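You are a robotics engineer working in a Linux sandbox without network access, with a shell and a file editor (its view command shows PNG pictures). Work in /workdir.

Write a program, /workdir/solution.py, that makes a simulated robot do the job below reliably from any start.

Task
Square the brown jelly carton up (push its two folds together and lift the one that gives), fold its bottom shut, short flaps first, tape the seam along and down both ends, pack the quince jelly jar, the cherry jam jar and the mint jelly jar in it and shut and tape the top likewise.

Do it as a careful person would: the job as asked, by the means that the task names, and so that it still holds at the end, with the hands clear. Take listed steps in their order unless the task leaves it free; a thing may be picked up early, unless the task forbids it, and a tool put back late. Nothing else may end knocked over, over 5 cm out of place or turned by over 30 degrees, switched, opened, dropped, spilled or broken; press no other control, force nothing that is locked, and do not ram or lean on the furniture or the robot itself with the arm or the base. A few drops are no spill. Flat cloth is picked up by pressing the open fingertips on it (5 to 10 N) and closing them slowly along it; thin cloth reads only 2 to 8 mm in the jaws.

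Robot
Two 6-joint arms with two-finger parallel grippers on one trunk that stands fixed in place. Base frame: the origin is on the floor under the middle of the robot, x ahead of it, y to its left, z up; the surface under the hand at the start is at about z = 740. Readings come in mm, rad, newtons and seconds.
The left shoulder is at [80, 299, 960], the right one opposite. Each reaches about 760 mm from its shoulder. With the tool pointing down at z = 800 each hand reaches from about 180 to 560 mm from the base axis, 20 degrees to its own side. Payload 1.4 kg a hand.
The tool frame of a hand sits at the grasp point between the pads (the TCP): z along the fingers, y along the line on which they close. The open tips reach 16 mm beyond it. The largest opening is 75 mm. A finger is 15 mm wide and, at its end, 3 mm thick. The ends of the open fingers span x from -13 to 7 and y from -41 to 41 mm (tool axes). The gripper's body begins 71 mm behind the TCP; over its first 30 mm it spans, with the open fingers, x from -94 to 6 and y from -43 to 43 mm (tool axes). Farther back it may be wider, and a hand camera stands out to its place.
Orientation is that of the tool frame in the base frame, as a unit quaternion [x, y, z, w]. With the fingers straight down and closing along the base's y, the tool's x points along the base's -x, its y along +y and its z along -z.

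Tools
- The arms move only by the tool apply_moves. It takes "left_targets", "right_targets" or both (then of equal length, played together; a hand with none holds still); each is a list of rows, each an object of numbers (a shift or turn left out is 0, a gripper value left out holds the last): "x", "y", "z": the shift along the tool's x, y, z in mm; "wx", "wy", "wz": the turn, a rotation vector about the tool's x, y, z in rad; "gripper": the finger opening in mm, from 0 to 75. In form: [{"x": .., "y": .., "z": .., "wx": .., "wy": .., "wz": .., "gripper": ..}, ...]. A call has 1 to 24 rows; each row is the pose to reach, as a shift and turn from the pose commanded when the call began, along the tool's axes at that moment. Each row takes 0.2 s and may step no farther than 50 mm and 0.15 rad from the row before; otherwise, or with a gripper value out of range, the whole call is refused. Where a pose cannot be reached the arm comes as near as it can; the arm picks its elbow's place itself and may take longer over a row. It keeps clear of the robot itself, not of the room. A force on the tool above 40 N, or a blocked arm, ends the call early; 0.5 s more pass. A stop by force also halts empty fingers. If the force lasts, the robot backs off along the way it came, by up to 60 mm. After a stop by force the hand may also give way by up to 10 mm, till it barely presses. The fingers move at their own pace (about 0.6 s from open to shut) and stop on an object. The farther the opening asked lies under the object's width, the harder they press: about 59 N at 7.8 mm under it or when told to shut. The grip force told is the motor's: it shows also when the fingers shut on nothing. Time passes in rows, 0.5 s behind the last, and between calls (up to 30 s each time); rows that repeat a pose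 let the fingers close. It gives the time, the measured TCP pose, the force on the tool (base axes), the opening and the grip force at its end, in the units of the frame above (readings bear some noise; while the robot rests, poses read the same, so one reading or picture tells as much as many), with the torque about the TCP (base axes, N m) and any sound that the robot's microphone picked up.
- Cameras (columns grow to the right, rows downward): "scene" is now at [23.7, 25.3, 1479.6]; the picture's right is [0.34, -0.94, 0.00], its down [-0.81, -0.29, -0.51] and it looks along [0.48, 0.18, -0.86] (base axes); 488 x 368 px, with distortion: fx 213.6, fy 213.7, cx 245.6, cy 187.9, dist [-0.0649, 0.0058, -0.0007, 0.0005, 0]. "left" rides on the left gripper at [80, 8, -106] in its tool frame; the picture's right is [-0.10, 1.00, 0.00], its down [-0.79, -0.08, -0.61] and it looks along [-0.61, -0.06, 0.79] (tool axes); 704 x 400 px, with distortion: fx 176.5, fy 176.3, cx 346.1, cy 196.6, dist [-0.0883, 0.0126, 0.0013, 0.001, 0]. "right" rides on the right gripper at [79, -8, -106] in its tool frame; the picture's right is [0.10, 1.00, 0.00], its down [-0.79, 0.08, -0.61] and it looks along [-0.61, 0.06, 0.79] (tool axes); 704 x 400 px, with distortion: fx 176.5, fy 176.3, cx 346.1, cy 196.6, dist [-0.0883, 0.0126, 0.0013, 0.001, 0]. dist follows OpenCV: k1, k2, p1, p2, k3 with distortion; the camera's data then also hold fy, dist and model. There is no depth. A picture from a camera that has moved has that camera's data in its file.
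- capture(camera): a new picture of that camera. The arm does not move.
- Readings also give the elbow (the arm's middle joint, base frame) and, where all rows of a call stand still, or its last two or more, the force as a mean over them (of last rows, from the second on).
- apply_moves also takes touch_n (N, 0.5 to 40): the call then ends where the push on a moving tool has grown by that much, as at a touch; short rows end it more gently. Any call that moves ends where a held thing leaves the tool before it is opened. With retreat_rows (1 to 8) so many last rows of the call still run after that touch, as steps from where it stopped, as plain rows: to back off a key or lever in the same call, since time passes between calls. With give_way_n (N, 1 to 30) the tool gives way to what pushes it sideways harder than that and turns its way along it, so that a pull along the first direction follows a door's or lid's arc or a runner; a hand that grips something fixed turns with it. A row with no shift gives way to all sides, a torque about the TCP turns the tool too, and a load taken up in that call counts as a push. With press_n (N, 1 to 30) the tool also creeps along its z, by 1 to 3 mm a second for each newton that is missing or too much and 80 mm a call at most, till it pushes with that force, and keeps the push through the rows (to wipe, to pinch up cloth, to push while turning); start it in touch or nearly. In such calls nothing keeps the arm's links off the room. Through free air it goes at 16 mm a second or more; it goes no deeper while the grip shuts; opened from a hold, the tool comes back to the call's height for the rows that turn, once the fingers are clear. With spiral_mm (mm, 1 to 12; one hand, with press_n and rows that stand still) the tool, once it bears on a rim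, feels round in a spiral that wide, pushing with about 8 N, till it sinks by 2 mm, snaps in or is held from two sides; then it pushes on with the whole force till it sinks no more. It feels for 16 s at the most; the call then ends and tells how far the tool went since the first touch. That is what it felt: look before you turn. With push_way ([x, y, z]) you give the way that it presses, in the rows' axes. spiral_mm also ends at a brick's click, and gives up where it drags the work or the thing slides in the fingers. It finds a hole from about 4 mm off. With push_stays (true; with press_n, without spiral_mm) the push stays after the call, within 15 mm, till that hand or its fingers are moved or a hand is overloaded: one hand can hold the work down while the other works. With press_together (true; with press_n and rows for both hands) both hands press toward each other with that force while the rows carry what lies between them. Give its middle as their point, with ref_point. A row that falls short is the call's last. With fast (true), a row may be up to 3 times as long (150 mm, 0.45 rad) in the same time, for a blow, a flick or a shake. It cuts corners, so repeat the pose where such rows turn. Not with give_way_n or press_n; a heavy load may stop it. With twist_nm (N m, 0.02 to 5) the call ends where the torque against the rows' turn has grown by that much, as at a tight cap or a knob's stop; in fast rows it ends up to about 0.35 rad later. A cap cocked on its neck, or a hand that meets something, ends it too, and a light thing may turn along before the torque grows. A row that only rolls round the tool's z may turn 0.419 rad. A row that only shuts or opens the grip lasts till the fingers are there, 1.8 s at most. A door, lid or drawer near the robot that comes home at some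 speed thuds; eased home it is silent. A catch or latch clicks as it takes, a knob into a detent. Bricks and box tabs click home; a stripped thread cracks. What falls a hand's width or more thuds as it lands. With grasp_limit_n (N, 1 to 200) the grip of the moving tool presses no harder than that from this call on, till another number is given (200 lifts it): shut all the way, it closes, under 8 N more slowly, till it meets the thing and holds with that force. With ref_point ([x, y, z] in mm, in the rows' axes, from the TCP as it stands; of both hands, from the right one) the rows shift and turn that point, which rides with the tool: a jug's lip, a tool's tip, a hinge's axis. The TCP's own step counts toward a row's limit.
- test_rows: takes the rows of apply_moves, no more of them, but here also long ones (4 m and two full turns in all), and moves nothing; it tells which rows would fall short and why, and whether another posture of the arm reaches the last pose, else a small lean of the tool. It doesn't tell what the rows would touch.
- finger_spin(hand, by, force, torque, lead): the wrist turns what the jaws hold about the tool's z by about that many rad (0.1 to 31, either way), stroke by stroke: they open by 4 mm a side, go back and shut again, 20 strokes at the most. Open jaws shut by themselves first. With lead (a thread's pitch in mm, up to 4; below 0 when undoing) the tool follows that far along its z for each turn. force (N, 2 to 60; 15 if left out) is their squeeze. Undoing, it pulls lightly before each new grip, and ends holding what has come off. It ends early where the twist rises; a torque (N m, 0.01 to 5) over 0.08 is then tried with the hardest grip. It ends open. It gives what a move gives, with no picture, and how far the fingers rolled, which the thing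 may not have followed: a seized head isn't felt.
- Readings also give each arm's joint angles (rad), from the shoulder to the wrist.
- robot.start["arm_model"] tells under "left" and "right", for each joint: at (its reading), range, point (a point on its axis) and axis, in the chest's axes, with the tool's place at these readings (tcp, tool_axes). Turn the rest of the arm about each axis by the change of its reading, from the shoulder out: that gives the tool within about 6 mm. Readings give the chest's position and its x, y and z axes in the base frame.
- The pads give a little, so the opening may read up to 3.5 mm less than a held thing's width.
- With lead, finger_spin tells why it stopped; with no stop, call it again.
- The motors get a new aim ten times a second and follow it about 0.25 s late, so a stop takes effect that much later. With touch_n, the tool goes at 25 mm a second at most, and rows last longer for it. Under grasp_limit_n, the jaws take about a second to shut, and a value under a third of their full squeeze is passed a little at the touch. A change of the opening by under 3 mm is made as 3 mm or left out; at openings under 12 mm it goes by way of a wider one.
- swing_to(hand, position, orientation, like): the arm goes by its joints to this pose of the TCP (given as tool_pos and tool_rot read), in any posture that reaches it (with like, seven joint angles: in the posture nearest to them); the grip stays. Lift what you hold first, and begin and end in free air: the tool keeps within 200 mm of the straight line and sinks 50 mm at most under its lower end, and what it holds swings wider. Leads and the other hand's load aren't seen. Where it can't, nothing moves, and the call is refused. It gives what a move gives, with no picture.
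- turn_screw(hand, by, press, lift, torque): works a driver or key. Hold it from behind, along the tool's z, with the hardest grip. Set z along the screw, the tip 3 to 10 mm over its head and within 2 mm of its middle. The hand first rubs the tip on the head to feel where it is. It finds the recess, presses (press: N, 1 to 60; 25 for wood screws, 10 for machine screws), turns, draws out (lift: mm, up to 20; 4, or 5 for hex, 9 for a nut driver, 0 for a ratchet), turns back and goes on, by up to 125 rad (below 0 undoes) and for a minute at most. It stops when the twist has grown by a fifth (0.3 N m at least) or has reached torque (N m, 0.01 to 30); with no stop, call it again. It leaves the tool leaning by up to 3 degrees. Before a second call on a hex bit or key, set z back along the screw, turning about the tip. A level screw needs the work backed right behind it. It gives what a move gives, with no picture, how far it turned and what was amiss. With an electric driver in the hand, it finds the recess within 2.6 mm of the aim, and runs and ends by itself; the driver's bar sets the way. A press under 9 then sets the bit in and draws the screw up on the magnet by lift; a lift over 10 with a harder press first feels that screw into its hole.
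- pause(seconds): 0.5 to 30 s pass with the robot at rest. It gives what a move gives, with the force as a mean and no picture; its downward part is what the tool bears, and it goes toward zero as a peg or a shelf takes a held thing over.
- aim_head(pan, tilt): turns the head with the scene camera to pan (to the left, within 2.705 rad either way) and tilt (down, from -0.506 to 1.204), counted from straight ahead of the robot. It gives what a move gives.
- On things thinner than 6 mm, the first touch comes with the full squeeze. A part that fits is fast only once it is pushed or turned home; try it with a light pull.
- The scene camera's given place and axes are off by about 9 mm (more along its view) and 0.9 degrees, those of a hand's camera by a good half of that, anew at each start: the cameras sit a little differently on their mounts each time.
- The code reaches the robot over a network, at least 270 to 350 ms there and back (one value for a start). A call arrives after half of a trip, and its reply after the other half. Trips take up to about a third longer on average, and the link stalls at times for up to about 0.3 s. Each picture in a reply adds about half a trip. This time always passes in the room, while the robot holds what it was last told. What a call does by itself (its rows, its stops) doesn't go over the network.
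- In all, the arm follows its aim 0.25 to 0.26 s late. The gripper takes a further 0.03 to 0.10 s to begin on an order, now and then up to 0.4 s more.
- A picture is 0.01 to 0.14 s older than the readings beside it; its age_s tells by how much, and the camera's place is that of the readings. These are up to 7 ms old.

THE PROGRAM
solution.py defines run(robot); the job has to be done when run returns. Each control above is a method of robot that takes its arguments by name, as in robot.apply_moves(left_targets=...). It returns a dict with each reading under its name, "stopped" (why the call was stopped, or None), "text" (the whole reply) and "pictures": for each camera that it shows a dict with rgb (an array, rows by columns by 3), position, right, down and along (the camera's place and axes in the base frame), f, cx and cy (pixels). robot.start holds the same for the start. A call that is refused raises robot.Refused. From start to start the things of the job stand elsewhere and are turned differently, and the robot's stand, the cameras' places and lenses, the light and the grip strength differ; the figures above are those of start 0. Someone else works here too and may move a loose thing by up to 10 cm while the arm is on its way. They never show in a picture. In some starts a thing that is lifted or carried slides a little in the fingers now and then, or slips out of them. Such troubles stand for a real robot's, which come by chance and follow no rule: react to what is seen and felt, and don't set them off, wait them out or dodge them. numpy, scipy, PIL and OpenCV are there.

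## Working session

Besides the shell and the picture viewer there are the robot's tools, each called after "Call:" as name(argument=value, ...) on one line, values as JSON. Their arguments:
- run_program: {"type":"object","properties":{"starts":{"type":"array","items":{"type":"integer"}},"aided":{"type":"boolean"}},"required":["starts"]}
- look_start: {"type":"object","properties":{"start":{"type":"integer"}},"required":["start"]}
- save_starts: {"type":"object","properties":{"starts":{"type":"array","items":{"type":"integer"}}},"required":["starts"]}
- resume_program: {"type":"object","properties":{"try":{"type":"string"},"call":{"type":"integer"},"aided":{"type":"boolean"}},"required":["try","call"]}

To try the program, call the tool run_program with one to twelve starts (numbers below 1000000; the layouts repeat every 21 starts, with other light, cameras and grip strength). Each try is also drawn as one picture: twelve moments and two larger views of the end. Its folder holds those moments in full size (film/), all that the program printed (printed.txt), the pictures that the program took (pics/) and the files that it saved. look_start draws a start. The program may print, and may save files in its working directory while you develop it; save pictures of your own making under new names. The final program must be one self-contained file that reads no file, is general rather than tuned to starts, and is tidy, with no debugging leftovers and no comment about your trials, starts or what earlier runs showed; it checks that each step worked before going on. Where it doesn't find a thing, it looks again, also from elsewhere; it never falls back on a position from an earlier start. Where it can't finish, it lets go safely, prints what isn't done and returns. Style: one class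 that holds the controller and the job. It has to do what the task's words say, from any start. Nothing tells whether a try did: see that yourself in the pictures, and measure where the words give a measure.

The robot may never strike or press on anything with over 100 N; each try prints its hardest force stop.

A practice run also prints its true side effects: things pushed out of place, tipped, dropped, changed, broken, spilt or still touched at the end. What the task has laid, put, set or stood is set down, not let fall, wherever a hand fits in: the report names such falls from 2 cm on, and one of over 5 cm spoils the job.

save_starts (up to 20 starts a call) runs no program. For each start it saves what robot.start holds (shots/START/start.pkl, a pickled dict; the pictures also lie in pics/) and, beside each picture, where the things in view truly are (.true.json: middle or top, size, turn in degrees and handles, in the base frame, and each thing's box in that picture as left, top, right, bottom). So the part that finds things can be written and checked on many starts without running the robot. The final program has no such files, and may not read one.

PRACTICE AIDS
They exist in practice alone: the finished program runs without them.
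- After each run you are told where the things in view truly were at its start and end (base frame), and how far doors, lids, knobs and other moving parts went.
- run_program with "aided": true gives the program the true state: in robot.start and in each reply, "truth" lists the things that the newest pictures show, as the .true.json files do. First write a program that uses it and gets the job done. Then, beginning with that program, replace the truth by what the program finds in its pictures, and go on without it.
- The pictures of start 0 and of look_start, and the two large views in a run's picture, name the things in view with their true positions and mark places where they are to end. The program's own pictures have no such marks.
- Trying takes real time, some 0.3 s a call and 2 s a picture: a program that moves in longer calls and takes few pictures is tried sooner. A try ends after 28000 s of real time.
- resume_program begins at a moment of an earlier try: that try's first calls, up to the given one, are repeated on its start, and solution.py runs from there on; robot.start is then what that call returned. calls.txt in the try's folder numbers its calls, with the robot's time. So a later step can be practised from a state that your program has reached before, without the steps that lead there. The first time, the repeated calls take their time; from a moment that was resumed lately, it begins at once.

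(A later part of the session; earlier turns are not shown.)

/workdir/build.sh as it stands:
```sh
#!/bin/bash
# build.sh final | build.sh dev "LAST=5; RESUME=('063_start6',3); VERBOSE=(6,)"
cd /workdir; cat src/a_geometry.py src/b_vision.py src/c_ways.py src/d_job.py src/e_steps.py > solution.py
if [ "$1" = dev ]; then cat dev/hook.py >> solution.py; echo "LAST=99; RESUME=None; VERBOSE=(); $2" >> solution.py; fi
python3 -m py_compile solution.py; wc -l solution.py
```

Call:
run_program(starts=[171,172,173,174,175,176,177,178,179,180,181,182], aided=false)

```text
start 171: the program ran to its end; ended at 1421 s after 723 calls; force stops 0; side effects: none; picture: runs/090_start171/film.png
truly, at the start (base frame, mm): quince jelly jar middle [329.0, -117.0, 776.0], turned -61.0 degrees; brown jelly carton inside top [461.0, -137.0, 818.0], turned -83.0 degrees; cherry jam jar middle [556.0, 61.0, 776.0], turned -54.0 degrees; mint jelly jar middle [435.0, -468.0, 776.0], turned -85.0 degrees; brown jelly carton back bottom flap middle [436.0, -292.0, 751.0], turned to 0.0 degrees (shut 90.0, open 0.0); brown jelly carton front bottom flap middle [417.0, -143.0, 742.0], turned to 0.0 degrees (shut 90.0, open 0.0); brown jelly carton left bottom flap middle [416.0, -108.0, 748.0], turned to 0.0 degrees (shut 90.0, open 0.0); brown jelly carton back wall middle [524.0, -280.0, 751.0], turned to 178.0 degrees (shut 90.0, open 0.0); brown jelly carton left wall middle [501.0, -97.0, 748.0], turned to 2.0 degrees (shut 90.0, open 0.0); brown jelly carton back top flap middle [612.0, -269.0, 751.0], turned to 0.0 degrees (shut 90.0, open 0.0); brown jelly carton left top flap middle [585.0, -86.0, 748.0], turned to 0.0 degrees (shut 90.0, open 0.0)
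truly, at the end (base frame, mm): brown jelly carton middle [408.0, -59.0, 792.0], turned 150.0 degrees; blue tape gun middle [536.0, -608.0, 769.0], turned 10.0 degrees; brown jelly carton right wall middle [346.0, 65.0, 792.0], turned to 87.4 degrees (shut 90.0, open 0.0); brown jelly carton right top flap middle [380.0, 47.0, 839.0], turned to 90.0 degrees (shut 90.0, open 0.0)
truly, parts that move: brown jelly carton back bottom flap turns from 90 (shut) to 0 (open) degrees: 0 at the start, -1.5 to 90.4 on the way, 90 at the end; brown jelly carton front bottom flap turns from 90 (shut) to 0 (open) degrees: 0 at the start, -1.5 to 90.4 on the way, 90 at the end; brown jelly carton left bottom flap turns from 90 (shut) to 0 (open) degrees: 0 at the start, 0 to 155.1 on the way, 89.7 at the end; brown jelly carton back wall turns from 90 (shut) to 0 (open) degrees: 178 at the start, 45 to 178 on the way, 92.6 at the end; brown jelly carton left wall turns from 90 (shut) to 0 (open) degrees: 2 at the start, 2 to 135 on the way, 87.4 at the end; brown jelly carton back top flap turns from 90 (shut) to 0 (open) degrees: 0 at the start, -0.5 to 90.3 on the way, 90.3 at the end; brown jelly carton left top flap turns from 90 (shut) to 0 (open) degrees: 0 at the start, 0 to 159.9 on the way, 95.5 at the end; brown jelly carton front top flap turns from 90 (shut) to 0 (open) degrees: 0 at the start, -4 to 90.4 on the way, 90.2 at the end

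start 172: the program ran to its end; ended at 1099 s after 559 calls; force stops 0; side effects: none; picture: runs/090_start172/film.png
truly, at the start (base frame, mm): quince jelly jar middle [346.0, 211.0, 776.0], turned 163.0 degrees; brown jelly carton inside top [494.0, 168.0, 818.0], turned -124.0 degrees; cherry jam jar middle [486.0, 344.0, 776.0], turned 60.0 degrees; mint jelly jar middle [514.0, -170.0, 776.0], turned -66.0 degrees; brown jelly carton back bottom flap middle [373.0, 69.0, 751.0], turned to 0.0 degrees (shut 90.0, open 0.0); brown jelly carton back wall middle [446.0, 19.0, 751.0], turned to 178.0 degrees (shut 90.0, open 0.0); brown jelly carton front bottom flap middle [457.0, 193.0, 742.0], turned to 0.0 degrees (shut 90.0, open 0.0); brown jelly carton left bottom flap middle [480.0, 219.0, 748.0], turned to 0.0 degrees (shut 90.0, open 0.0); brown jelly carton back top flap middle [520.0, -31.0, 751.0], turned to 0.0 degrees (shut 90.0, open 0.0); brown jelly carton left wall middle [550.0, 172.0, 748.0], turned to 2.0 degrees (shut 90.0, open 0.0); brown jelly carton front top flap middle [604.0, 92.0, 742.0], turned to 0.0 degrees (shut 90.0, open 0.0); brown jelly carton left top flap middle [621.0, 124.0, 748.0], turned to 0.0 degrees (shut 90.0, open 0.0)
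truly, at the end (base frame, mm): brown jelly carton middle [408.0, -61.0, 792.0], turned 150.0 degrees; blue tape gun middle [590.0, -305.0, 769.0], turned 9.0 degrees; brown jelly carton right wall middle [346.0, 63.0, 792.0], turned to 87.4 degrees (shut 90.0, open 0.0); brown jelly carton right top flap middle [380.0, 45.0, 839.0], turned to 90.0 degrees (shut 90.0, open 0.0)
truly, parts that move: brown jelly carton back bottom flap turns from 90 (shut) to 0 (open) degrees: 0 at the start, 0 to 90.4 on the way, 90 at the end; brown jelly carton back wall turns from 90 (shut) to 0 (open) degrees: 178 at the start, 45 to 178 on the way, 92.6 at the end; brown jelly carton front bottom flap turns from 90 (shut) to 0 (open) degrees: 0 at the start, 0 to 90.4 on the way, 90 at the end; brown jelly carton left bottom flap turns from 90 (shut) to 0 (open) degrees: 0 at the start, 0 to 155.6 on the way, 89.8 at the end; brown jelly carton back top flap turns from 90 (shut) to 0 (open) degrees: 0 at the start, -0.7 to 90.3 on the way, 90.3 at the end; brown jelly carton left wall turns from 90 (shut) to 0 (open) degrees: 2 at the start, 2 to 135 on the way, 87.4 at the end; brown jelly carton front top flap turns from 90 (shut) to 0 (open) degrees: 0 at the start, -3.8 to 90.4 on the way, 90.3 at the end; brown jelly carton left top flap turns from 90 (shut) to 0 (open) degrees: 0 at the start, 0 to 159.7 on the way, 95.4 at the end

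start 173: the program ran to its end; ended at 1267 s after 637 calls; force stops 0; side effects: none; picture: runs/090_start173/film.png
truly, at the start (base frame, mm): quince jelly jar middle [434.0, 376.0, 776.0], turned 106.0 degrees; brown jelly carton inside top [440.0, 136.0, 818.0], turned -110.0 degrees; cherry jam jar middle [568.0, 309.0, 776.0], turned 116.0 degrees; mint jelly jar middle [321.0, -145.0, 776.0], turned 28.0 degrees; brown jelly carton back bottom flap middle [346.0, 11.0, 751.0], turned to 0.0 degrees (shut 90.0, open 0.0); brown jelly carton back wall middle [429.0, -20.0, 751.0], turned to 178.0 degrees (shut 90.0, open 0.0); brown jelly carton front bottom flap middle [398.0, 152.0, 742.0], turned to 0.0 degrees (shut 90.0, open 0.0); brown jelly carton left bottom flap middle [414.0, 183.0, 748.0], turned to 0.0 degrees (shut 90.0, open 0.0); brown jelly carton back top flap middle [512.0, -51.0, 751.0], turned to 0.0 degrees (shut 90.0, open 0.0); brown jelly carton left wall middle [494.0, 154.0, 748.0], turned to 2.0 degrees (shut 90.0, open 0.0); brown jelly carton left top flap middle [573.0, 124.0, 748.0], turned to 0.0 degrees (shut 90.0, open 0.0)
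truly, at the end (base frame, mm): brown jelly carton middle [415.0, -66.0, 792.0], turned 150.0 degrees; blue tape gun middle [537.0, -357.0, 769.0], turned 10.0 degrees; brown jelly carton right wall middle [353.0, 58.0, 792.0], turned to 87.4 degrees (shut 90.0, open 0.0); brown jelly carton right top flap middle [387.0, 41.0, 839.0], turned to 90.0 degrees (shut 90.0, open 0.0)
truly, parts that move: brown jelly carton back bottom flap turns from 90 (shut) to 0 (open) degrees: 0 at the start, 0 to 90.3 on the way, 90 at the end; brown jelly carton back wall turns from 90 (shut) to 0 (open) degrees: 178 at the start, 45 to 178 on the way, 92.6 at the end; brown jelly carton front bottom flap turns from 90 (shut) to 0 (open) degrees: 0 at the start, 0 to 90.4 on the way, 90 at the end; brown jelly carton left bottom flap turns from 90 (shut) to 0 (open) degrees: 0 at the start, 0 to 154.9 on the way, 89.7 at the end; brown jelly carton back top flap turns from 90 (shut) to 0 (open) degrees: 0 at the start, -1.2 to 90.3 on the way, 90.3 at the end; brown jelly carton left wall turns from 90 (shut) to 0 (open) degrees: 2 at the start, 2 to 135 on the way, 87.4 at the end; brown jelly carton left top flap turns from 90 (shut) to 0 (open) degrees: 0 at the start, 0 to 159.4 on the way, 95.3 at the end; brown jelly carton front top flap turns from 90 (shut) to 0 (open) degrees: 0 at the start, -4 to 90.4 on the way, 90.3 at the end

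start 174: the program ran to its end; ended at 1242 s after 639 calls; force stops 0; side effects: none; picture: runs/090_start174/film.png
truly, at the start (base frame, mm): quince jelly jar middle [517.0, 249.0, 776.0], turned 7.0 degrees; brown jelly carton inside top [435.0, 36.0, 818.0], turned -104.0 degrees; cherry jam jar middle [635.0, -6.0, 776.0], turned -33.0 degrees; mint jelly jar middle [336.0, -267.0, 776.0], turned -78.0 degrees; brown jelly carton back bottom flap middle [356.0, -99.0, 751.0], turned to 0.0 degrees (shut 90.0, open 0.0); brown jelly carton left bottom flap middle [404.0, 80.0, 748.0], turned to 0.0 degrees (shut 90.0, open 0.0); brown jelly carton back wall middle [442.0, -121.0, 751.0], turned to 178.0 degrees (shut 90.0, open 0.0); brown jelly carton front bottom flap middle [392.0, 46.0, 742.0], turned to 0.0 degrees (shut 90.0, open 0.0); brown jelly carton left wall middle [487.0, 59.0, 748.0], turned to 2.0 degrees (shut 90.0, open 0.0); brown jelly carton back top flap middle [528.0, -142.0, 751.0], turned to 0.0 degrees (shut 90.0, open 0.0); brown jelly carton left top flap middle [569.0, 38.0, 748.0], turned to 0.0 degrees (shut 90.0, open 0.0); brown jelly carton front top flap middle [564.0, 3.0, 742.0], turned to 0.0 degrees (shut 90.0, open 0.0); blue tape gun middle [539.0, -406.0, 769.0], turned 10.0 degrees
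truly, at the end (base frame, mm): brown jelly carton middle [339.0, -9.0, 866.0], turned -29.0 degrees; quince jelly jar middle [342.0, 545.0, 776.0], turned 154.0 degrees; brown jelly carton inside top [375.0, 59.0, 911.0], turned -29.0 degrees; cherry jam jar middle [456.0, 522.0, 776.0], turned 22.0 degrees; mint jelly jar middle [245.0, -559.0, 776.0], turned -140.0 degrees; brown jelly carton left wall middle [280.0, 111.0, 866.0], turned to 87.4 degrees (shut 90.0, open 0.0); brown jelly carton left bottom flap middle [313.0, 91.0, 913.0], turned to 90.9 degrees (shut 90.0, open 0.0); brown jelly carton back bottom flap middle [403.0, 96.0, 940.0], turned to 53.2 degrees (shut 90.0, open 0.0); brown jelly carton back wall middle [418.0, 123.0, 866.0], turned to 92.6 degrees (shut 90.0, open 0.0); blue tape gun middle [535.0, -406.0, 769.0], turned 9.0 degrees; brown jelly carton left top flap middle [280.0, 111.0, 782.0], turned to 0.0 degrees (shut 90.0, open 0.0); brown jelly carton back top flap middle [418.0, 122.0, 778.0], turned to 0.8 degrees (shut 90.0, open 0.0); brown jelly carton front bottom flap middle [353.0, 18.0, 940.0], turned to 53.4 degrees (shut 90.0, open 0.0); brown jelly carton right bottom flap middle [444.0, 23.0, 912.0], turned to 91.9 degrees (shut 90.0, open 0.0)
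truly, parts that move: brown jelly carton back bottom flap turns from 90 (shut) to 0 (open) degrees: 0 at the start, 0 to 90.5 on the way, 53.2 at the end; brown jelly carton left bottom flap turns from 90 (shut) to 0 (open) degrees: 0 at the start, 0 to 152.4 on the way, 90.9 at the end; brown jelly carton back wall turns from 90 (shut) to 0 (open) degrees: 178 at the start, 45 to 178 on the way, 92.6 at the end; brown jelly carton front bottom flap turns from 90 (shut) to 0 (open) degrees: 0 at the start, 0 to 90.5 on the way, 53.4 at the end; brown jelly carton left wall turns from 90 (shut) to 0 (open) degrees: 2 at the start, 2 to 135 on the way, 87.4 at the end; brown jelly carton back top flap turns from 90 (shut) to 0 (open) degrees: 0 at the start, 0 to 3.9 on the way, 0.8 at the end; brown jelly carton left top flap turns from 90 (shut) to 0 (open) degrees: 0 at the start, 0 to 0 on the way, 0 at the end; brown jelly carton front top flap turns from 90 (shut) to 0 (open) degrees: 0 at the start, -0.2 to 3.5 on the way, 1.2 at the end
Not done: shut and tape the bottom (the carton has moved); turn the carton upright; pack the quince jar; pack the cherry jar; pack the mint jar; fold the top's short flaps; shut and tape the top

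start 175: the program ran to its end; ended at 1520 s after 741 calls; force stops 2, the hardest at 40 N; side effects: none; picture: runs/090_start175/film.png
truly, at the start (base frame, mm): quince jelly jar middle [488.0, 300.0, 776.0], turned 70.0 degrees; brown jelly carton inside top [430.0, 1.0, 818.0], turned -58.0 degrees; cherry jam jar middle [666.0, 246.0, 776.0], turned 106.0 degrees; mint jelly jar middle [383.0, -269.0, 776.0], turned 15.0 degrees; brown jelly carton front bottom flap middle [393.0, -22.0, 742.0], turned to 0.0 degrees (shut 90.0, open 0.0); brown jelly carton left bottom flap middle [378.0, 10.0, 748.0], turned to 0.0 degrees (shut 90.0, open 0.0); brown jelly carton back bottom flap middle [472.0, -149.0, 751.0], turned to 0.0 degrees (shut 90.0, open 0.0); brown jelly carton left wall middle [450.0, 55.0, 748.0], turned to 2.0 degrees (shut 90.0, open 0.0); brown jelly carton left top flap middle [522.0, 99.0, 748.0], turned to 0.0 degrees (shut 90.0, open 0.0); brown jelly carton back wall middle [547.0, -103.0, 751.0], turned to 178.0 degrees (shut 90.0, open 0.0); brown jelly carton back top flap middle [623.0, -56.0, 751.0], turned to 0.0 degrees (shut 90.0, open 0.0); blue tape gun middle [539.0, -406.0, 769.0], turned 10.0 degrees
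truly, at the end (base frame, mm): brown jelly carton middle [398.0, -57.0, 792.0], turned 151.0 degrees; blue tape gun middle [542.0, -408.0, 769.0], turned 10.0 degrees; brown jelly carton right wall middle [339.0, 64.0, 792.0], turned to 90.0 degrees (shut 90.0, open 0.0); brown jelly carton right top flap middle [372.0, 45.0, 839.0], turned to 90.0 degrees (shut 90.0, open 0.0)
truly, parts that move: brown jelly carton front bottom flap turns from 90 (shut) to 0 (open) degrees: 0 at the start, 0 to 90.5 on the way, 90 at the end; brown jelly carton left bottom flap turns from 90 (shut) to 0 (open) degrees: 0 at the start, 0 to 156 on the way, 90.1 at the end; brown jelly carton back bottom flap turns from 90 (shut) to 0 (open) degrees: 0 at the start, 0 to 90.5 on the way, 90 at the end; brown jelly carton left wall turns from 90 (shut) to 0 (open) degrees: 2 at the start, 2 to 135 on the way, 90 at the end; brown jelly carton left top flap turns from 90 (shut) to 0 (open) degrees: 0 at the start, 0 to 160.1 on the way, 95.7 at the end; brown jelly carton back wall turns from 90 (shut) to 0 (open) degrees: 178 at the start, 45 to 178 on the way, 90 at the end; brown jelly carton back top flap turns from 90 (shut) to 0 (open) degrees: 0 at the start, -0.7 to 90.3 on the way, 90.3 at the end; brown jelly carton front top flap turns from 90 (shut) to 0 (open) degrees: 0 at the start, -2.3 to 90.7 on the way, 90.3 at the end

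start 176: the program ran to its end; ended at 1173 s after 591 calls; force stops 0; side effects: none; picture: runs/090_start176/film.png
truly, at the start (base frame, mm): quince jelly jar middle [499.0, 202.0, 776.0], turned 34.0 degrees; brown jelly carton inside top [414.0, -8.0, 818.0], turned -112.0 degrees; cherry jam jar middle [639.0, 112.0, 776.0], turned 85.0 degrees; mint jelly jar middle [588.0, -303.0, 776.0], turned -22.0 degrees; brown jelly carton back bottom flap middle [318.0, -131.0, 751.0], turned to 0.0 degrees (shut 90.0, open 0.0); brown jelly carton back wall middle [401.0, -164.0, 751.0], turned to 178.0 degrees (shut 90.0, open 0.0); brown jelly carton left bottom flap middle [390.0, 40.0, 748.0], turned to 0.0 degrees (shut 90.0, open 0.0); brown jelly carton front bottom flap middle [373.0, 8.0, 742.0], turned to 0.0 degrees (shut 90.0, open 0.0); brown jelly carton back top flap middle [483.0, -196.0, 751.0], turned to 0.0 degrees (shut 90.0, open 0.0); brown jelly carton left wall middle [469.0, 9.0, 748.0], turned to 2.0 degrees (shut 90.0, open 0.0); brown jelly carton left top flap middle [548.0, -23.0, 748.0], turned to 0.0 degrees (shut 90.0, open 0.0)
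truly, at the end (base frame, mm): brown jelly carton middle [415.0, -65.0, 792.0], turned 149.0 degrees; blue tape gun middle [536.0, -505.0, 769.0], turned 10.0 degrees; brown jelly carton right wall middle [356.0, 60.0, 792.0], turned to 87.4 degrees (shut 90.0, open 0.0); brown jelly carton right top flap middle [389.0, 41.0, 839.0], turned to 90.0 degrees (shut 90.0, open 0.0)
truly, parts that move: brown jelly carton back bottom flap turns from 90 (shut) to 0 (open) degrees: 0 at the start, 0 to 90.4 on the way, 90 at the end; brown jelly carton back wall turns from 90 (shut) to 0 (open) degrees: 178 at the start, 45 to 178 on the way, 92.6 at the end; brown jelly carton left bottom flap turns from 90 (shut) to 0 (open) degrees: 0 at the start, 0 to 159.4 on the way, 91.9 at the end; brown jelly carton front bottom flap turns from 90 (shut) to 0 (open) degrees: 0 at the start, 0 to 90.4 on the way, 90 at the end; brown jelly carton back top flap turns from 90 (shut) to 0 (open) degrees: 0 at the start, -1.3 to 90.3 on the way, 90.3 at the end; brown jelly carton left wall turns from 90 (shut) to 0 (open) degrees: 2 at the start, 2 to 135 on the way, 87.4 at the end; brown jelly carton left top flap turns from 90 (shut) to 0 (open) degrees: 0 at the start, 0 to 160.2 on the way, 95.8 at the end; brown jelly carton front top flap turns from 90 (shut) to 0 (open) degrees: 0 at the start, -4.4 to 90.5 on the way, 90.2 at the end

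start 177: the program ran to its end; ended at 1195 s after 604 calls; force stops 0; side effects: none; picture: runs/090_start177/film.png
truly, at the start (base frame, mm): quince jelly jar middle [501.0, 48.0, 776.0], turned 147.0 degrees; brown jelly carton inside top [521.0, -200.0, 818.0], turned -127.0 degrees; cherry jam jar middle [308.0, -180.0, 776.0], turned -93.0 degrees; mint jelly jar middle [299.0, -549.0, 776.0], turned -31.0 degrees; brown jelly carton right bottom flap middle [377.0, -323.0, 744.0], turned to -0.0 degrees (shut 90.0, open 0.0); brown jelly carton back bottom flap middle [395.0, -293.0, 751.0], turned to 0.0 degrees (shut 90.0, open 0.0); brown jelly carton back wall middle [465.0, -347.0, 751.0], turned to 178.0 degrees (shut 90.0, open 0.0); brown jelly carton left bottom flap middle [510.0, -148.0, 748.0], turned to 0.0 degrees (shut 90.0, open 0.0); brown jelly carton front bottom flap middle [486.0, -173.0, 742.0], turned to 0.0 degrees (shut 90.0, open 0.0); brown jelly carton back top flap middle [536.0, -400.0, 751.0], turned to 0.0 degrees (shut 90.0, open 0.0); brown jelly carton left wall middle [578.0, -199.0, 748.0], turned to 2.0 degrees (shut 90.0, open 0.0)
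truly, at the end (base frame, mm): brown jelly carton middle [418.0, -66.0, 792.0], turned 150.0 degrees; brown jelly carton right wall middle [356.0, 58.0, 792.0], turned to 87.4 degrees (shut 90.0, open 0.0); brown jelly carton right top flap middle [390.0, 40.0, 839.0], turned to 90.0 degrees (shut 90.0, open 0.0); blue tape gun middle [528.0, -705.0, 769.0], turned 9.0 degrees
truly, parts that move: brown jelly carton right bottom flap turns from 90 (shut) to 0 (open) degrees: -0 at the start, -0 to 155.9 on the way, 89.7 at the end; brown jelly carton back bottom flap turns from 90 (shut) to 0 (open) degrees: 0 at the start, 0 to 90.4 on the way, 90 at the end; brown jelly carton back wall turns from 90 (shut) to 0 (open) degrees: 178 at the start, 45 to 178 on the way, 92.6 at the end; brown jelly carton left bottom flap turns from 90 (shut) to 0 (open) degrees: 0 at the start, 0 to 155.5 on the way, 89.8 at the end; brown jelly carton front bottom flap turns from 90 (shut) to 0 (open) degrees: 0 at the start, 0 to 90.4 on the way, 90 at the end; brown jelly carton back top flap turns from 90 (shut) to 0 (open) degrees: 0 at the start, -1.2 to 90.3 on the way, 90.3 at the end; brown jelly carton left wall turns from 90 (shut) to 0 (open) degrees: 2 at the start, 2 to 135 on the way, 87.4 at the end; brown jelly carton left top flap turns from 90 (shut) to 0 (open) degrees: 0 at the start, 0 to 159.3 on the way, 95.2 at the end

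start 178: the program ran to its end; ended at 1174 s after 580 calls; force stops 0; side effects: none; picture: runs/090_start178/film.png
truly, at the start (base frame, mm): quince jelly jar middle [367.0, 50.0, 776.0], turned 95.0 degrees; brown jelly carton inside top [463.0, 188.0, 818.0], turned -62.0 degrees; cherry jam jar middle [517.0, 378.0, 776.0], turned -54.0 degrees; mint jelly jar middle [451.0, -70.0, 776.0], turned 66.0 degrees; brown jelly carton left bottom flap middle [411.0, 200.0, 748.0], turned to 0.0 degrees (shut 90.0, open 0.0); brown jelly carton front bottom flap middle [424.0, 167.0, 742.0], turned to 0.0 degrees (shut 90.0, open 0.0); brown jelly carton left wall middle [486.0, 239.0, 748.0], turned to 2.0 degrees (shut 90.0, open 0.0); brown jelly carton left top flap middle [561.0, 279.0, 748.0], turned to 0.0 degrees (shut 90.0, open 0.0); brown jelly carton back bottom flap middle [494.0, 34.0, 751.0], turned to 0.0 degrees (shut 90.0, open 0.0); brown jelly carton back wall middle [572.0, 76.0, 751.0], turned to 178.0 degrees (shut 90.0, open 0.0); brown jelly carton right bottom flap middle [514.0, 5.0, 744.0], turned to -0.0 degrees (shut 90.0, open 0.0); brown jelly carton back top flap middle [651.0, 117.0, 751.0], turned to 0.0 degrees (shut 90.0, open 0.0)
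truly, at the end (base frame, mm): brown jelly carton middle [429.0, -50.0, 792.0], turned 151.0 degrees; brown jelly carton right wall middle [367.0, 73.0, 792.0], turned to 87.4 degrees (shut 90.0, open 0.0); brown jelly carton right top flap middle [401.0, 56.0, 839.0], turned to 90.0 degrees (shut 90.0, open 0.0)
truly, parts that move: brown jelly carton left bottom flap turns from 90 (shut) to 0 (open) degrees: 0 at the start, 0 to 154.2 on the way, 89.7 at the end; brown jelly carton front bottom flap turns from 90 (shut) to 0 (open) degrees: 0 at the start, 0 to 90.4 on the way, 90 at the end; brown jelly carton left wall turns from 90 (shut) to 0 (open) degrees: 2 at the start, 2 to 135 on the way, 87.4 at the end; brown jelly carton left top flap turns from 90 (shut) to 0 (open) degrees: 0 at the start, 0 to 159.6 on the way, 95.3 at the end; brown jelly carton back bottom flap turns from 90 (shut) to 0 (open) degrees: 0 at the start, 0 to 90.4 on the way, 90 at the end; brown jelly carton back wall turns from 90 (shut) to 0 (open) degrees: 178 at the start, 45 to 178 on the way, 92.6 at the end; brown jelly carton right bottom flap turns from 90 (shut) to 0 (open) degrees: -0 at the start, -0 to 156.2 on the way, 89.7 at the end; brown jelly carton back top flap turns from 90 (shut) to 0 (open) degrees: 0 at the start, -1.5 to 90.3 on the way, 90.3 at the end

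start 179: the program ran to its end; ended at 1236 s after 625 calls; force stops 0; side effects: none; picture: runs/090_start179/film.png
truly, at the start (base frame, mm): quince jelly jar middle [514.0, -2.0, 776.0], turned -115.0 degrees; brown jelly carton inside top [548.0, -180.0, 818.0], turned -152.0 degrees; cherry jam jar middle [689.0, -18.0, 776.0], turned 92.0 degrees; mint jelly jar middle [401.0, -95.0, 776.0], turned -78.0 degrees; brown jelly carton right bottom flap middle [366.0, -230.0, 744.0], turned to -0.0 degrees (shut 90.0, open 0.0); brown jelly carton back bottom flap middle [395.0, -210.0, 751.0], turned to 0.0 degrees (shut 90.0, open 0.0); brown jelly carton back wall middle [436.0, -289.0, 751.0], turned to 178.0 degrees (shut 90.0, open 0.0); brown jelly carton back top flap middle [478.0, -368.0, 751.0], turned to 0.0 degrees (shut 90.0, open 0.0); brown jelly carton front bottom flap middle [528.0, -141.0, 742.0], turned to 0.0 degrees (shut 90.0, open 0.0); brown jelly carton left bottom flap middle [561.0, -128.0, 748.0], turned to 0.0 degrees (shut 90.0, open 0.0); blue tape gun middle [306.0, -527.0, 769.0], turned -35.0 degrees; brown jelly carton left wall middle [600.0, -203.0, 748.0], turned to 2.0 degrees (shut 90.0, open 0.0); brown jelly carton left top flap middle [640.0, -278.0, 748.0], turned to 0.0 degrees (shut 90.0, open 0.0)
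truly, at the end (base frame, mm): brown jelly carton middle [438.0, -84.0, 792.0], turned 150.0 degrees; blue tape gun middle [304.0, -524.0, 769.0], turned -36.0 degrees; brown jelly carton front top flap middle [457.0, -51.0, 843.0], turned to 90.3 degrees (shut 90.0, open 0.0); brown jelly carton right wall middle [377.0, 40.0, 792.0], turned to 87.4 degrees (shut 90.0, open 0.0)
truly, parts that move: brown jelly carton right bottom flap turns from 90 (shut) to 0 (open) degrees: -0 at the start, -0 to 154.2 on the way, 89.7 at the end; brown jelly carton back bottom flap turns from 90 (shut) to 0 (open) degrees: 0 at the start, 0 to 90.4 on the way, 90 at the end; brown jelly carton back wall turns from 90 (shut) to 0 (open) degrees: 178 at the start, 45 to 178 on the way, 92.6 at the end; brown jelly carton back top flap turns from 90 (shut) to 0 (open) degrees: 0 at the start, -1.1 to 90.3 on the way, 90.3 at the end; brown jelly carton front bottom flap turns from 90 (shut) to 0 (open) degrees: 0 at the start, 0 to 90.4 on the way, 90 at the end; brown jelly carton left bottom flap turns from 90 (shut) to 0 (open) degrees: 0 at the start, 0 to 156.3 on the way, 90 at the end; brown jelly carton left wall turns from 90 (shut) to 0 (open) degrees: 2 at the start, 2 to 135 on the way, 87.4 at the end; brown jelly carton left top flap turns from 90 (shut) to 0 (open) degrees: 0 at the start, 0 to 159.4 on the way, 95.2 at the end

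start 180: the program ran to its end; ended at 1206 s after 611 calls; force stops 0; side effects: none; picture: runs/090_start180/film.png
truly, at the start (base frame, mm): quince jelly jar middle [760.0, 237.0, 776.0], turned -120.0 degrees; brown jelly carton inside top [537.0, 10.0, 818.0], turned 163.0 degrees; cherry jam jar middle [544.0, 261.0, 776.0], turned -121.0 degrees; mint jelly jar middle [490.0, -302.0, 776.0], turned 164.0 degrees; brown jelly carton back top flap middle [355.0, -74.0, 751.0], turned to 0.0 degrees (shut 90.0, open 0.0); brown jelly carton back wall middle [380.0, 11.0, 751.0], turned to 178.0 degrees (shut 90.0, open 0.0); brown jelly carton right wall middle [347.0, 22.0, 744.0], turned to 2.0 degrees (shut 90.0, open 0.0); brown jelly carton front top flap middle [498.0, -117.0, 742.0], turned to 0.0 degrees (shut 90.0, open 0.0); brown jelly carton back bottom flap middle [406.0, 96.0, 751.0], turned to 0.0 degrees (shut 90.0, open 0.0); brown jelly carton right bottom flap middle [372.0, 103.0, 744.0], turned to -0.0 degrees (shut 90.0, open 0.0); brown jelly carton left top flap middle [533.0, -124.0, 748.0], turned to 0.0 degrees (shut 90.0, open 0.0); brown jelly carton left wall middle [557.0, -43.0, 748.0], turned to 2.0 degrees (shut 90.0, open 0.0); brown jelly carton front bottom flap middle [550.0, 53.0, 742.0], turned to 0.0 degrees (shut 90.0, open 0.0); brown jelly carton left bottom flap middle [582.0, 39.0, 748.0], turned to 0.0 degrees (shut 90.0, open 0.0)
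truly, at the end (base frame, mm): brown jelly carton middle [413.0, -69.0, 792.0], turned 149.0 degrees; blue tape gun middle [590.0, -453.0, 769.0], turned 10.0 degrees; brown jelly carton right wall middle [354.0, 56.0, 792.0], turned to 87.4 degrees (shut 90.0, open 0.0); brown jelly carton right top flap middle [387.0, 38.0, 839.0], turned to 90.0 degrees (shut 90.0, open 0.0)
truly, parts that move: brown jelly carton back top flap turns from 90 (shut) to 0 (open) degrees: 0 at the start, -1.4 to 90.3 on the way, 90.3 at the end; brown jelly carton back wall turns from 90 (shut) to 0 (open) degrees: 178 at the start, 45 to 178 on the way, 92.6 at the end; brown jelly carton right wall turns from 90 (shut) to 0 (open) degrees: 2 at the start, 2 to 135 on the way, 87.4 at the end; brown jelly carton front top flap turns from 90 (shut) to 0 (open) degrees: 0 at the start, -3.4 to 90.4 on the way, 90.2 at the end; brown jelly carton back bottom flap turns from 90 (shut) to 0 (open) degrees: 0 at the start, 0 to 90.4 on the way, 90 at the end; brown jelly carton right bottom flap turns from 90 (shut) to 0 (open) degrees: -0 at the start, -0 to 157.8 on the way, 89.7 at the end; brown jelly carton left top flap turns from 90 (shut) to 0 (open) degrees: 0 at the start, 0 to 158.9 on the way, 95 at the end; brown jelly carton left wall turns from 90 (shut) to 0 (open) degrees: 2 at the start, 2 to 135 on the way, 87.4 at the end

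start 181: the program ran to its end; ended at 487 s after 274 calls; force stops 1, the hardest at 51 N; side effects: none; picture: runs/090_start181/film.png
truly, at the start (base frame, mm): quince jelly jar middle [332.0, 233.0, 776.0], turned 123.0 degrees; brown jelly carton inside top [474.0, 192.0, 818.0], turned -126.0 degrees; cherry jam jar middle [479.0, 371.0, 776.0], turned 115.0 degrees; mint jelly jar middle [362.0, -189.0, 776.0], turned -76.0 degrees; brown jelly carton back bottom flap middle [350.0, 97.0, 751.0], turned to 0.0 degrees (shut 90.0, open 0.0); brown jelly carton back wall middle [421.0, 44.0, 751.0], turned to 178.0 degrees (shut 90.0, open 0.0); brown jelly carton front bottom flap middle [438.0, 218.0, 742.0], turned to 0.0 degrees (shut 90.0, open 0.0); brown jelly carton left bottom flap middle [462.0, 244.0, 748.0], turned to 0.0 degrees (shut 90.0, open 0.0); brown jelly carton back top flap middle [493.0, -8.0, 751.0], turned to 0.0 degrees (shut 90.0, open 0.0); brown jelly carton left wall middle [531.0, 194.0, 748.0], turned to 2.0 degrees (shut 90.0, open 0.0); brown jelly carton left top flap middle [599.0, 143.0, 748.0], turned to 0.0 degrees (shut 90.0, open 0.0)
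truly, at the end (base frame, mm): quince jelly jar middle [348.0, 533.0, 776.0], turned 176.0 degrees; brown jelly carton inside top [426.0, 65.0, 818.0], turned -125.0 degrees; cherry jam jar middle [249.0, 575.0, 776.0], turned 161.0 degrees; mint jelly jar middle [262.0, -536.0, 767.0], turned 31.0 degrees; brown jelly carton left bottom flap middle [413.0, 116.0, 748.0], turned to 0.0 degrees (shut 90.0, open 0.0); brown jelly carton right wall middle [357.0, -113.0, 744.0], turned to 2.0 degrees (shut 90.0, open 0.0); brown jelly carton back top flap middle [451.0, -135.0, 751.0], turned to 0.0 degrees (shut 90.0, open 0.0); brown jelly carton front bottom flap middle [390.0, 90.0, 742.0], turned to 0.1 degrees (shut 90.0, open 0.0); blue tape gun middle [589.0, -306.0, 769.0], turned 10.0 degrees; brown jelly carton back wall middle [378.0, -84.0, 751.0], turned to 178.0 degrees (shut 90.0, open 0.0)
truly, parts that move: brown jelly carton back bottom flap turns from 90 (shut) to 0 (open) degrees: 0 at the start, 0 to 0 on the way, 0 at the end; brown jelly carton back wall turns from 90 (shut) to 0 (open) degrees: 178 at the start, 178 to 178 on the way, 178 at the end; brown jelly carton front bottom flap turns from 90 (shut) to 0 (open) degrees: 0 at the start, 0 to 0.1 on the way, 0.1 at the end; brown jelly carton left bottom flap turns from 90 (shut) to 0 (open) degrees: 0 at the start, 0 to 0 on the way, 0 at the end; brown jelly carton back top flap turns from 90 (shut) to 0 (open) degrees: 0 at the start, 0 to 0 on the way, 0 at the end; brown jelly carton left wall turns from 90 (shut) to 0 (open) degrees: 2 at the start, 2 to 2 on the way, 2 at the end; brown jelly carton left top flap turns from 90 (shut) to 0 (open) degrees: 0 at the start, 0 to 0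 on the way, 0 at the end; brown jelly carton front top flap turns from 90 (shut) to 0 (open) degrees: 0 at the start, 0 to 0.1 on the way, 0.1 at the end
Not done: make room (a pose was out of reach); lay the tape gun ready; calibrate there; square the carton up; turn it bottom up; fold the bottom's short flaps; shut and tape the bottom; turn the carton upright; pack the quince jar; pack the cherry jar; pack the mint jar; fold the top's short flaps; shut and tape the top

start 182: the program ran to its end; ended at 1271 s after 636 calls; force stops 0; side effects: none; picture: runs/090_start182/film.png
truly, at the start (base frame, mm): quince jelly jar middle [594.0, 201.0, 776.0], turned -83.0 degrees; brown jelly carton inside top [410.0, 52.0, 818.0], turned -179.0 degrees; cherry jam jar middle [392.0, 242.0, 776.0], turned 131.0 degrees; mint jelly jar middle [393.0, -243.0, 776.0], turned -53.0 degrees; brown jelly carton back top flap middle [261.0, -83.0, 751.0], turned to 0.0 degrees (shut 90.0, open 0.0); brown jelly carton back wall middle [260.0, 6.0, 751.0], turned to 178.0 degrees (shut 90.0, open 0.0); brown jelly carton back bottom flap middle [259.0, 94.0, 751.0], turned to 0.0 degrees (shut 90.0, open 0.0); brown jelly carton front bottom flap middle [409.0, 96.0, 742.0], turned to 0.0 degrees (shut 90.0, open 0.0); brown jelly carton front top flap middle [411.0, -82.0, 742.0], turned to 0.0 degrees (shut 90.0, open 0.0); brown jelly carton left bottom flap middle [444.0, 93.0, 748.0], turned to 0.0 degrees (shut 90.0, open 0.0); brown jelly carton left top flap middle [446.0, -77.0, 748.0], turned to 0.0 degrees (shut 90.0, open 0.0); brown jelly carton left wall middle [445.0, 8.0, 748.0], turned to 2.0 degrees (shut 90.0, open 0.0)
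truly, at the end (base frame, mm): brown jelly carton middle [416.0, -66.0, 792.0], turned 149.0 degrees; blue tape gun middle [537.0, -404.0, 769.0], turned 10.0 degrees; brown jelly carton right wall middle [356.0, 59.0, 792.0], turned to 87.4 degrees (shut 90.0, open 0.0); brown jelly carton right top flap middle [390.0, 40.0, 839.0], turned to 90.0 degrees (shut 90.0, open 0.0)
truly, parts that move: brown jelly carton back top flap turns from 90 (shut) to 0 (open) degrees: 0 at the start, -1.4 to 90.3 on the way, 90.3 at the end; brown jelly carton back wall turns from 90 (shut) to 0 (open) degrees: 178 at the start, 45 to 178 on the way, 92.6 at the end; brown jelly carton back bottom flap turns from 90 (shut) to 0 (open) degrees: 0 at the start, -1.5 to 90.4 on the way, 90 at the end; brown jelly carton front bottom flap turns from 90 (shut) to 0 (open) degrees: 0 at the start, -1.5 to 90.4 on the way, 90 at the end; brown jelly carton front top flap turns from 90 (shut) to 0 (open) degrees: 0 at the start, -3.1 to 90.4 on the way, 90.3 at the end; brown jelly carton left bottom flap turns from 90 (shut) to 0 (open) degrees: 0 at the start, 0 to 155.5 on the way, 89.8 at the end; brown jelly carton left top flap turns from 90 (shut) to 0 (open) degrees: 0 at the start, 0 to 159.6 on the way, 95.4 at the end; brown jelly carton left wall turns from 90 (shut) to 0 (open) degrees: 2 at the start, 2 to 135 on the way, 87.4 at the end
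```

```bash
cd /workdir && cp -r src src_090 && ls runs/090_start174 runs/090_start174/pics | head -30; ls runs/090_start174/pics | wc -l; sed -n 225,275p runs/090_start181/calls.txt | tr '\n' ';'; echo; grep -n -i "stop" runs/090_start181/calls.txt runs/090_start175/calls.txt runs/090_start174/calls.txt | head
```

```text
runs/090_start174:
calls.txt
film
film.png
pics
printed.txt
solution.py

runs/090_start174/pics:
000_left.json
000_left.png
000_right.json
000_right.png
000_scene.json
000_scene.png
007_scene.json
007_scene.png
011_left.json
011_left.png
015_left.json
015_left.png
019_left.json
019_left.png
023_left.json
023_left.png
028_left.json
028_left.png
032_left.json
032_left.png
036_left.json
278
225 400.5 s apply_moves;226 402.3 s pause;227 403.3 s apply_moves;228 405.7 s apply_moves;229 408.5 s apply_moves;230 409.5 s swing_to;231 409.8 s capture;232 411.4 s pause;233 411.7 s capture;234 413.2 s pause;235 413.5 s capture;236 419.3 s apply_moves;237 420.6 s pause;238 420.9 s capture;239 422.0 s capture;240 427.7 s apply_moves;241 431.5 s apply_moves;242 432.8 s pause;243 433.1 s capture;244 438.4 s apply_moves;245 441.4 s apply_moves;246 443.0 s apply_moves;247 444.0 s apply_moves;248 445.0 s apply_moves;249 446.8 s pause;250 447.9 s apply_moves;251 450.3 s apply_moves;252 453.0 s apply_moves;253 454.0 s swing_to;254 454.3 s capture;255 455.9 s pause;256 456.2 s capture;257 457.7 s pause;258 458.0 s capture;259 461.4 s apply_moves;260 462.7 s pause;261 463.0 s capture;262 464.0 s capture;263 468.5 s apply_moves;264 469.8 s pause;265 470.1 s capture;266 473.5 s apply_moves;267 476.6 s apply_moves;268 477.8 s apply_moves;269 479.6 s pause;270 480.6 s apply_moves;271 483.0 s apply_moves;272 485.7 s apply_moves;273 486.7 s swing_to;274 487.0 s capture;
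```

View /workdir/runs/090_start174/film.png

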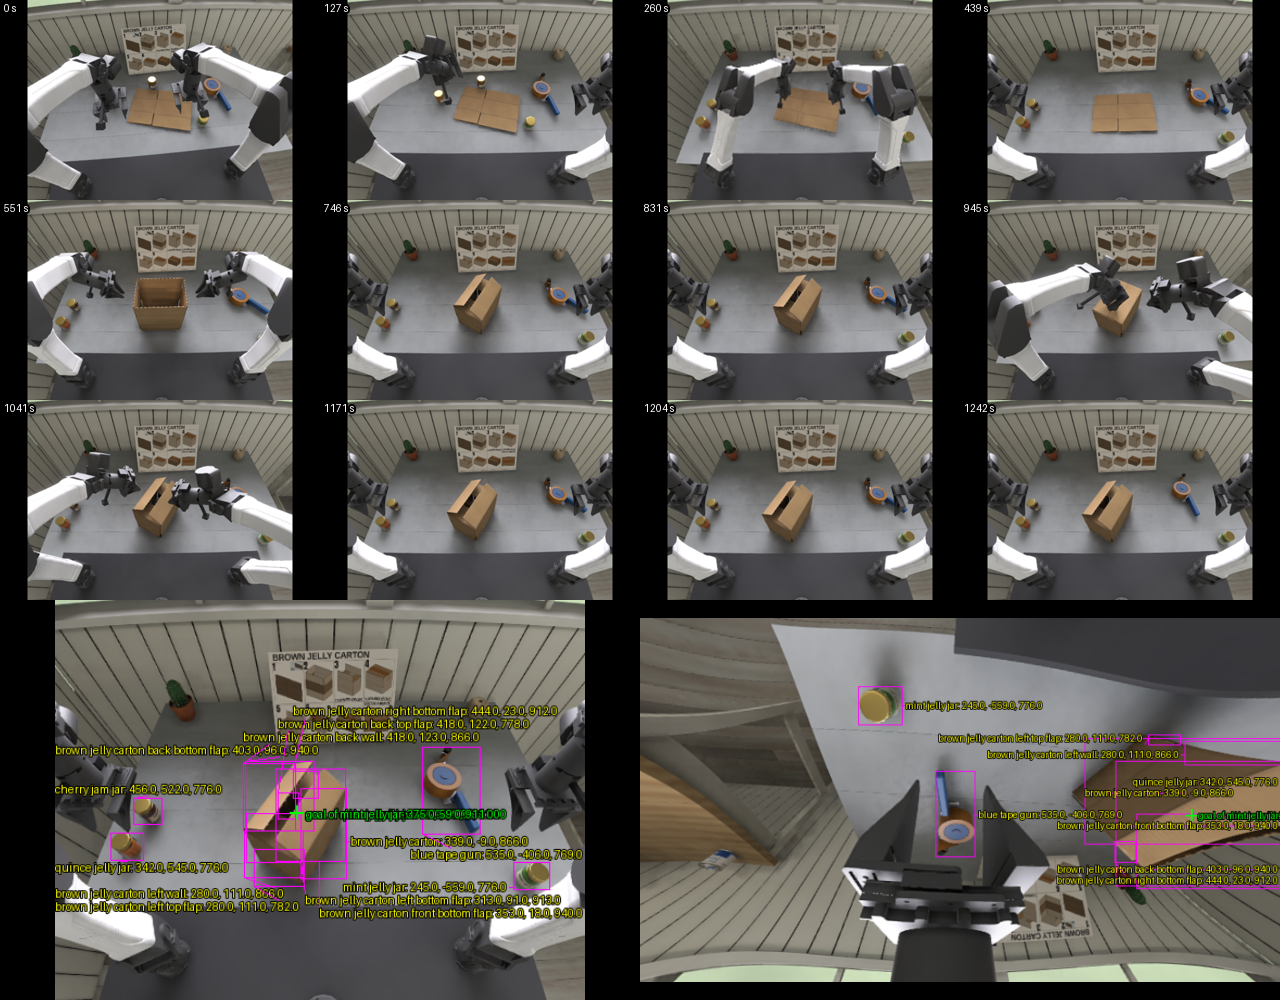

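View /workdir/runs/090_start181/film.png

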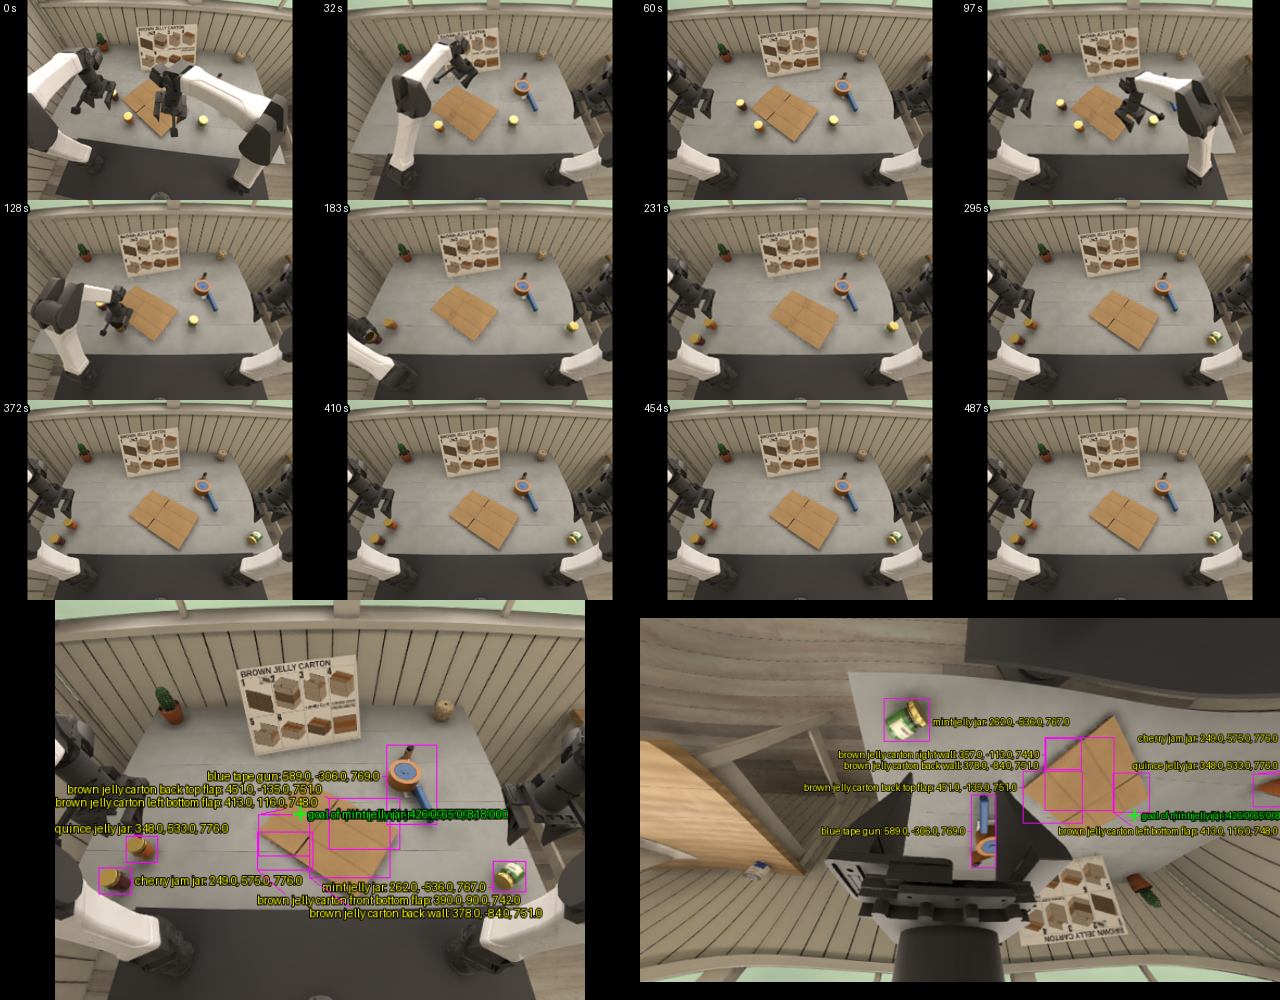

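```bash
cd /workdir && ./build.sh dev "LAST=10; VERBOSE=(4,8,10); PRE='''
import builtins
if START==156: LAST=8
'''" && sed -n '/^def run/,$p' dev/hook.py | head -60
```

```text
2355 solution.py
def run(robot):
    global LOGF
    LOGF = open('log.txt', 'w')
    job = Dev(Rec(robot)) if not RESUME else Dev.__new__(Dev)
    first = 0
    if RESUME:
        job.robot = Rec(robot); first = RESUME[-1]
        state, job.robot.n = pickle.load(open(glob.glob('/workdir/runs/%s*start%d/state_%02d.pkl' % (RESUME[0], START, RESUME[1]))[0], 'rb'))
        job.handled = set(); job.casts = dict.fromkeys(('scene', *HANDS), 0.05); job.__dict__.update(state)
        for k in ('table', 'free', 'hidden'):
            a = getattr(job, k)
            if a is not None and a.shape == (161, 161): setattr(job, k, np.pad(a[30:150], ((0, 0), (20, 20)), 'edge'))
        if isinstance(job.packed, list): job.packed = {n: vec(*SLOTS[n][:2]) for n in job.packed}
    try:
        job.worst = (9,)
        if PRE: exec(PRE)
        job.work(first, LAST)
    except Exception:
        LOG(traceback.format_exc()); raise
    job.index += 1
    pickle.dump(({k: v for k, v in job.__dict__.items() if k != 'robot'}, job.robot.n), open('state_%02d.pkl' % job.index, 'wb'))
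    LOG('== END call %d t=%.0f' % (job.robot.n, job.reading['clock']))


NOTE = LOG; PRE = ''
```

```bash
cd /workdir && ./build.sh dev "LAST={156: 8, 181: 5}.get(START, 10); VERBOSE=(4,8,10)" && tail -2 solution.py
```

```text
2352 solution.py
NOTE = LOG; PRE = ''
LAST=99; RESUME=None; VERBOSE=(); LAST={156: 8, 181: 5}.get(START, 10); VERBOSE=(4,8,10)
```

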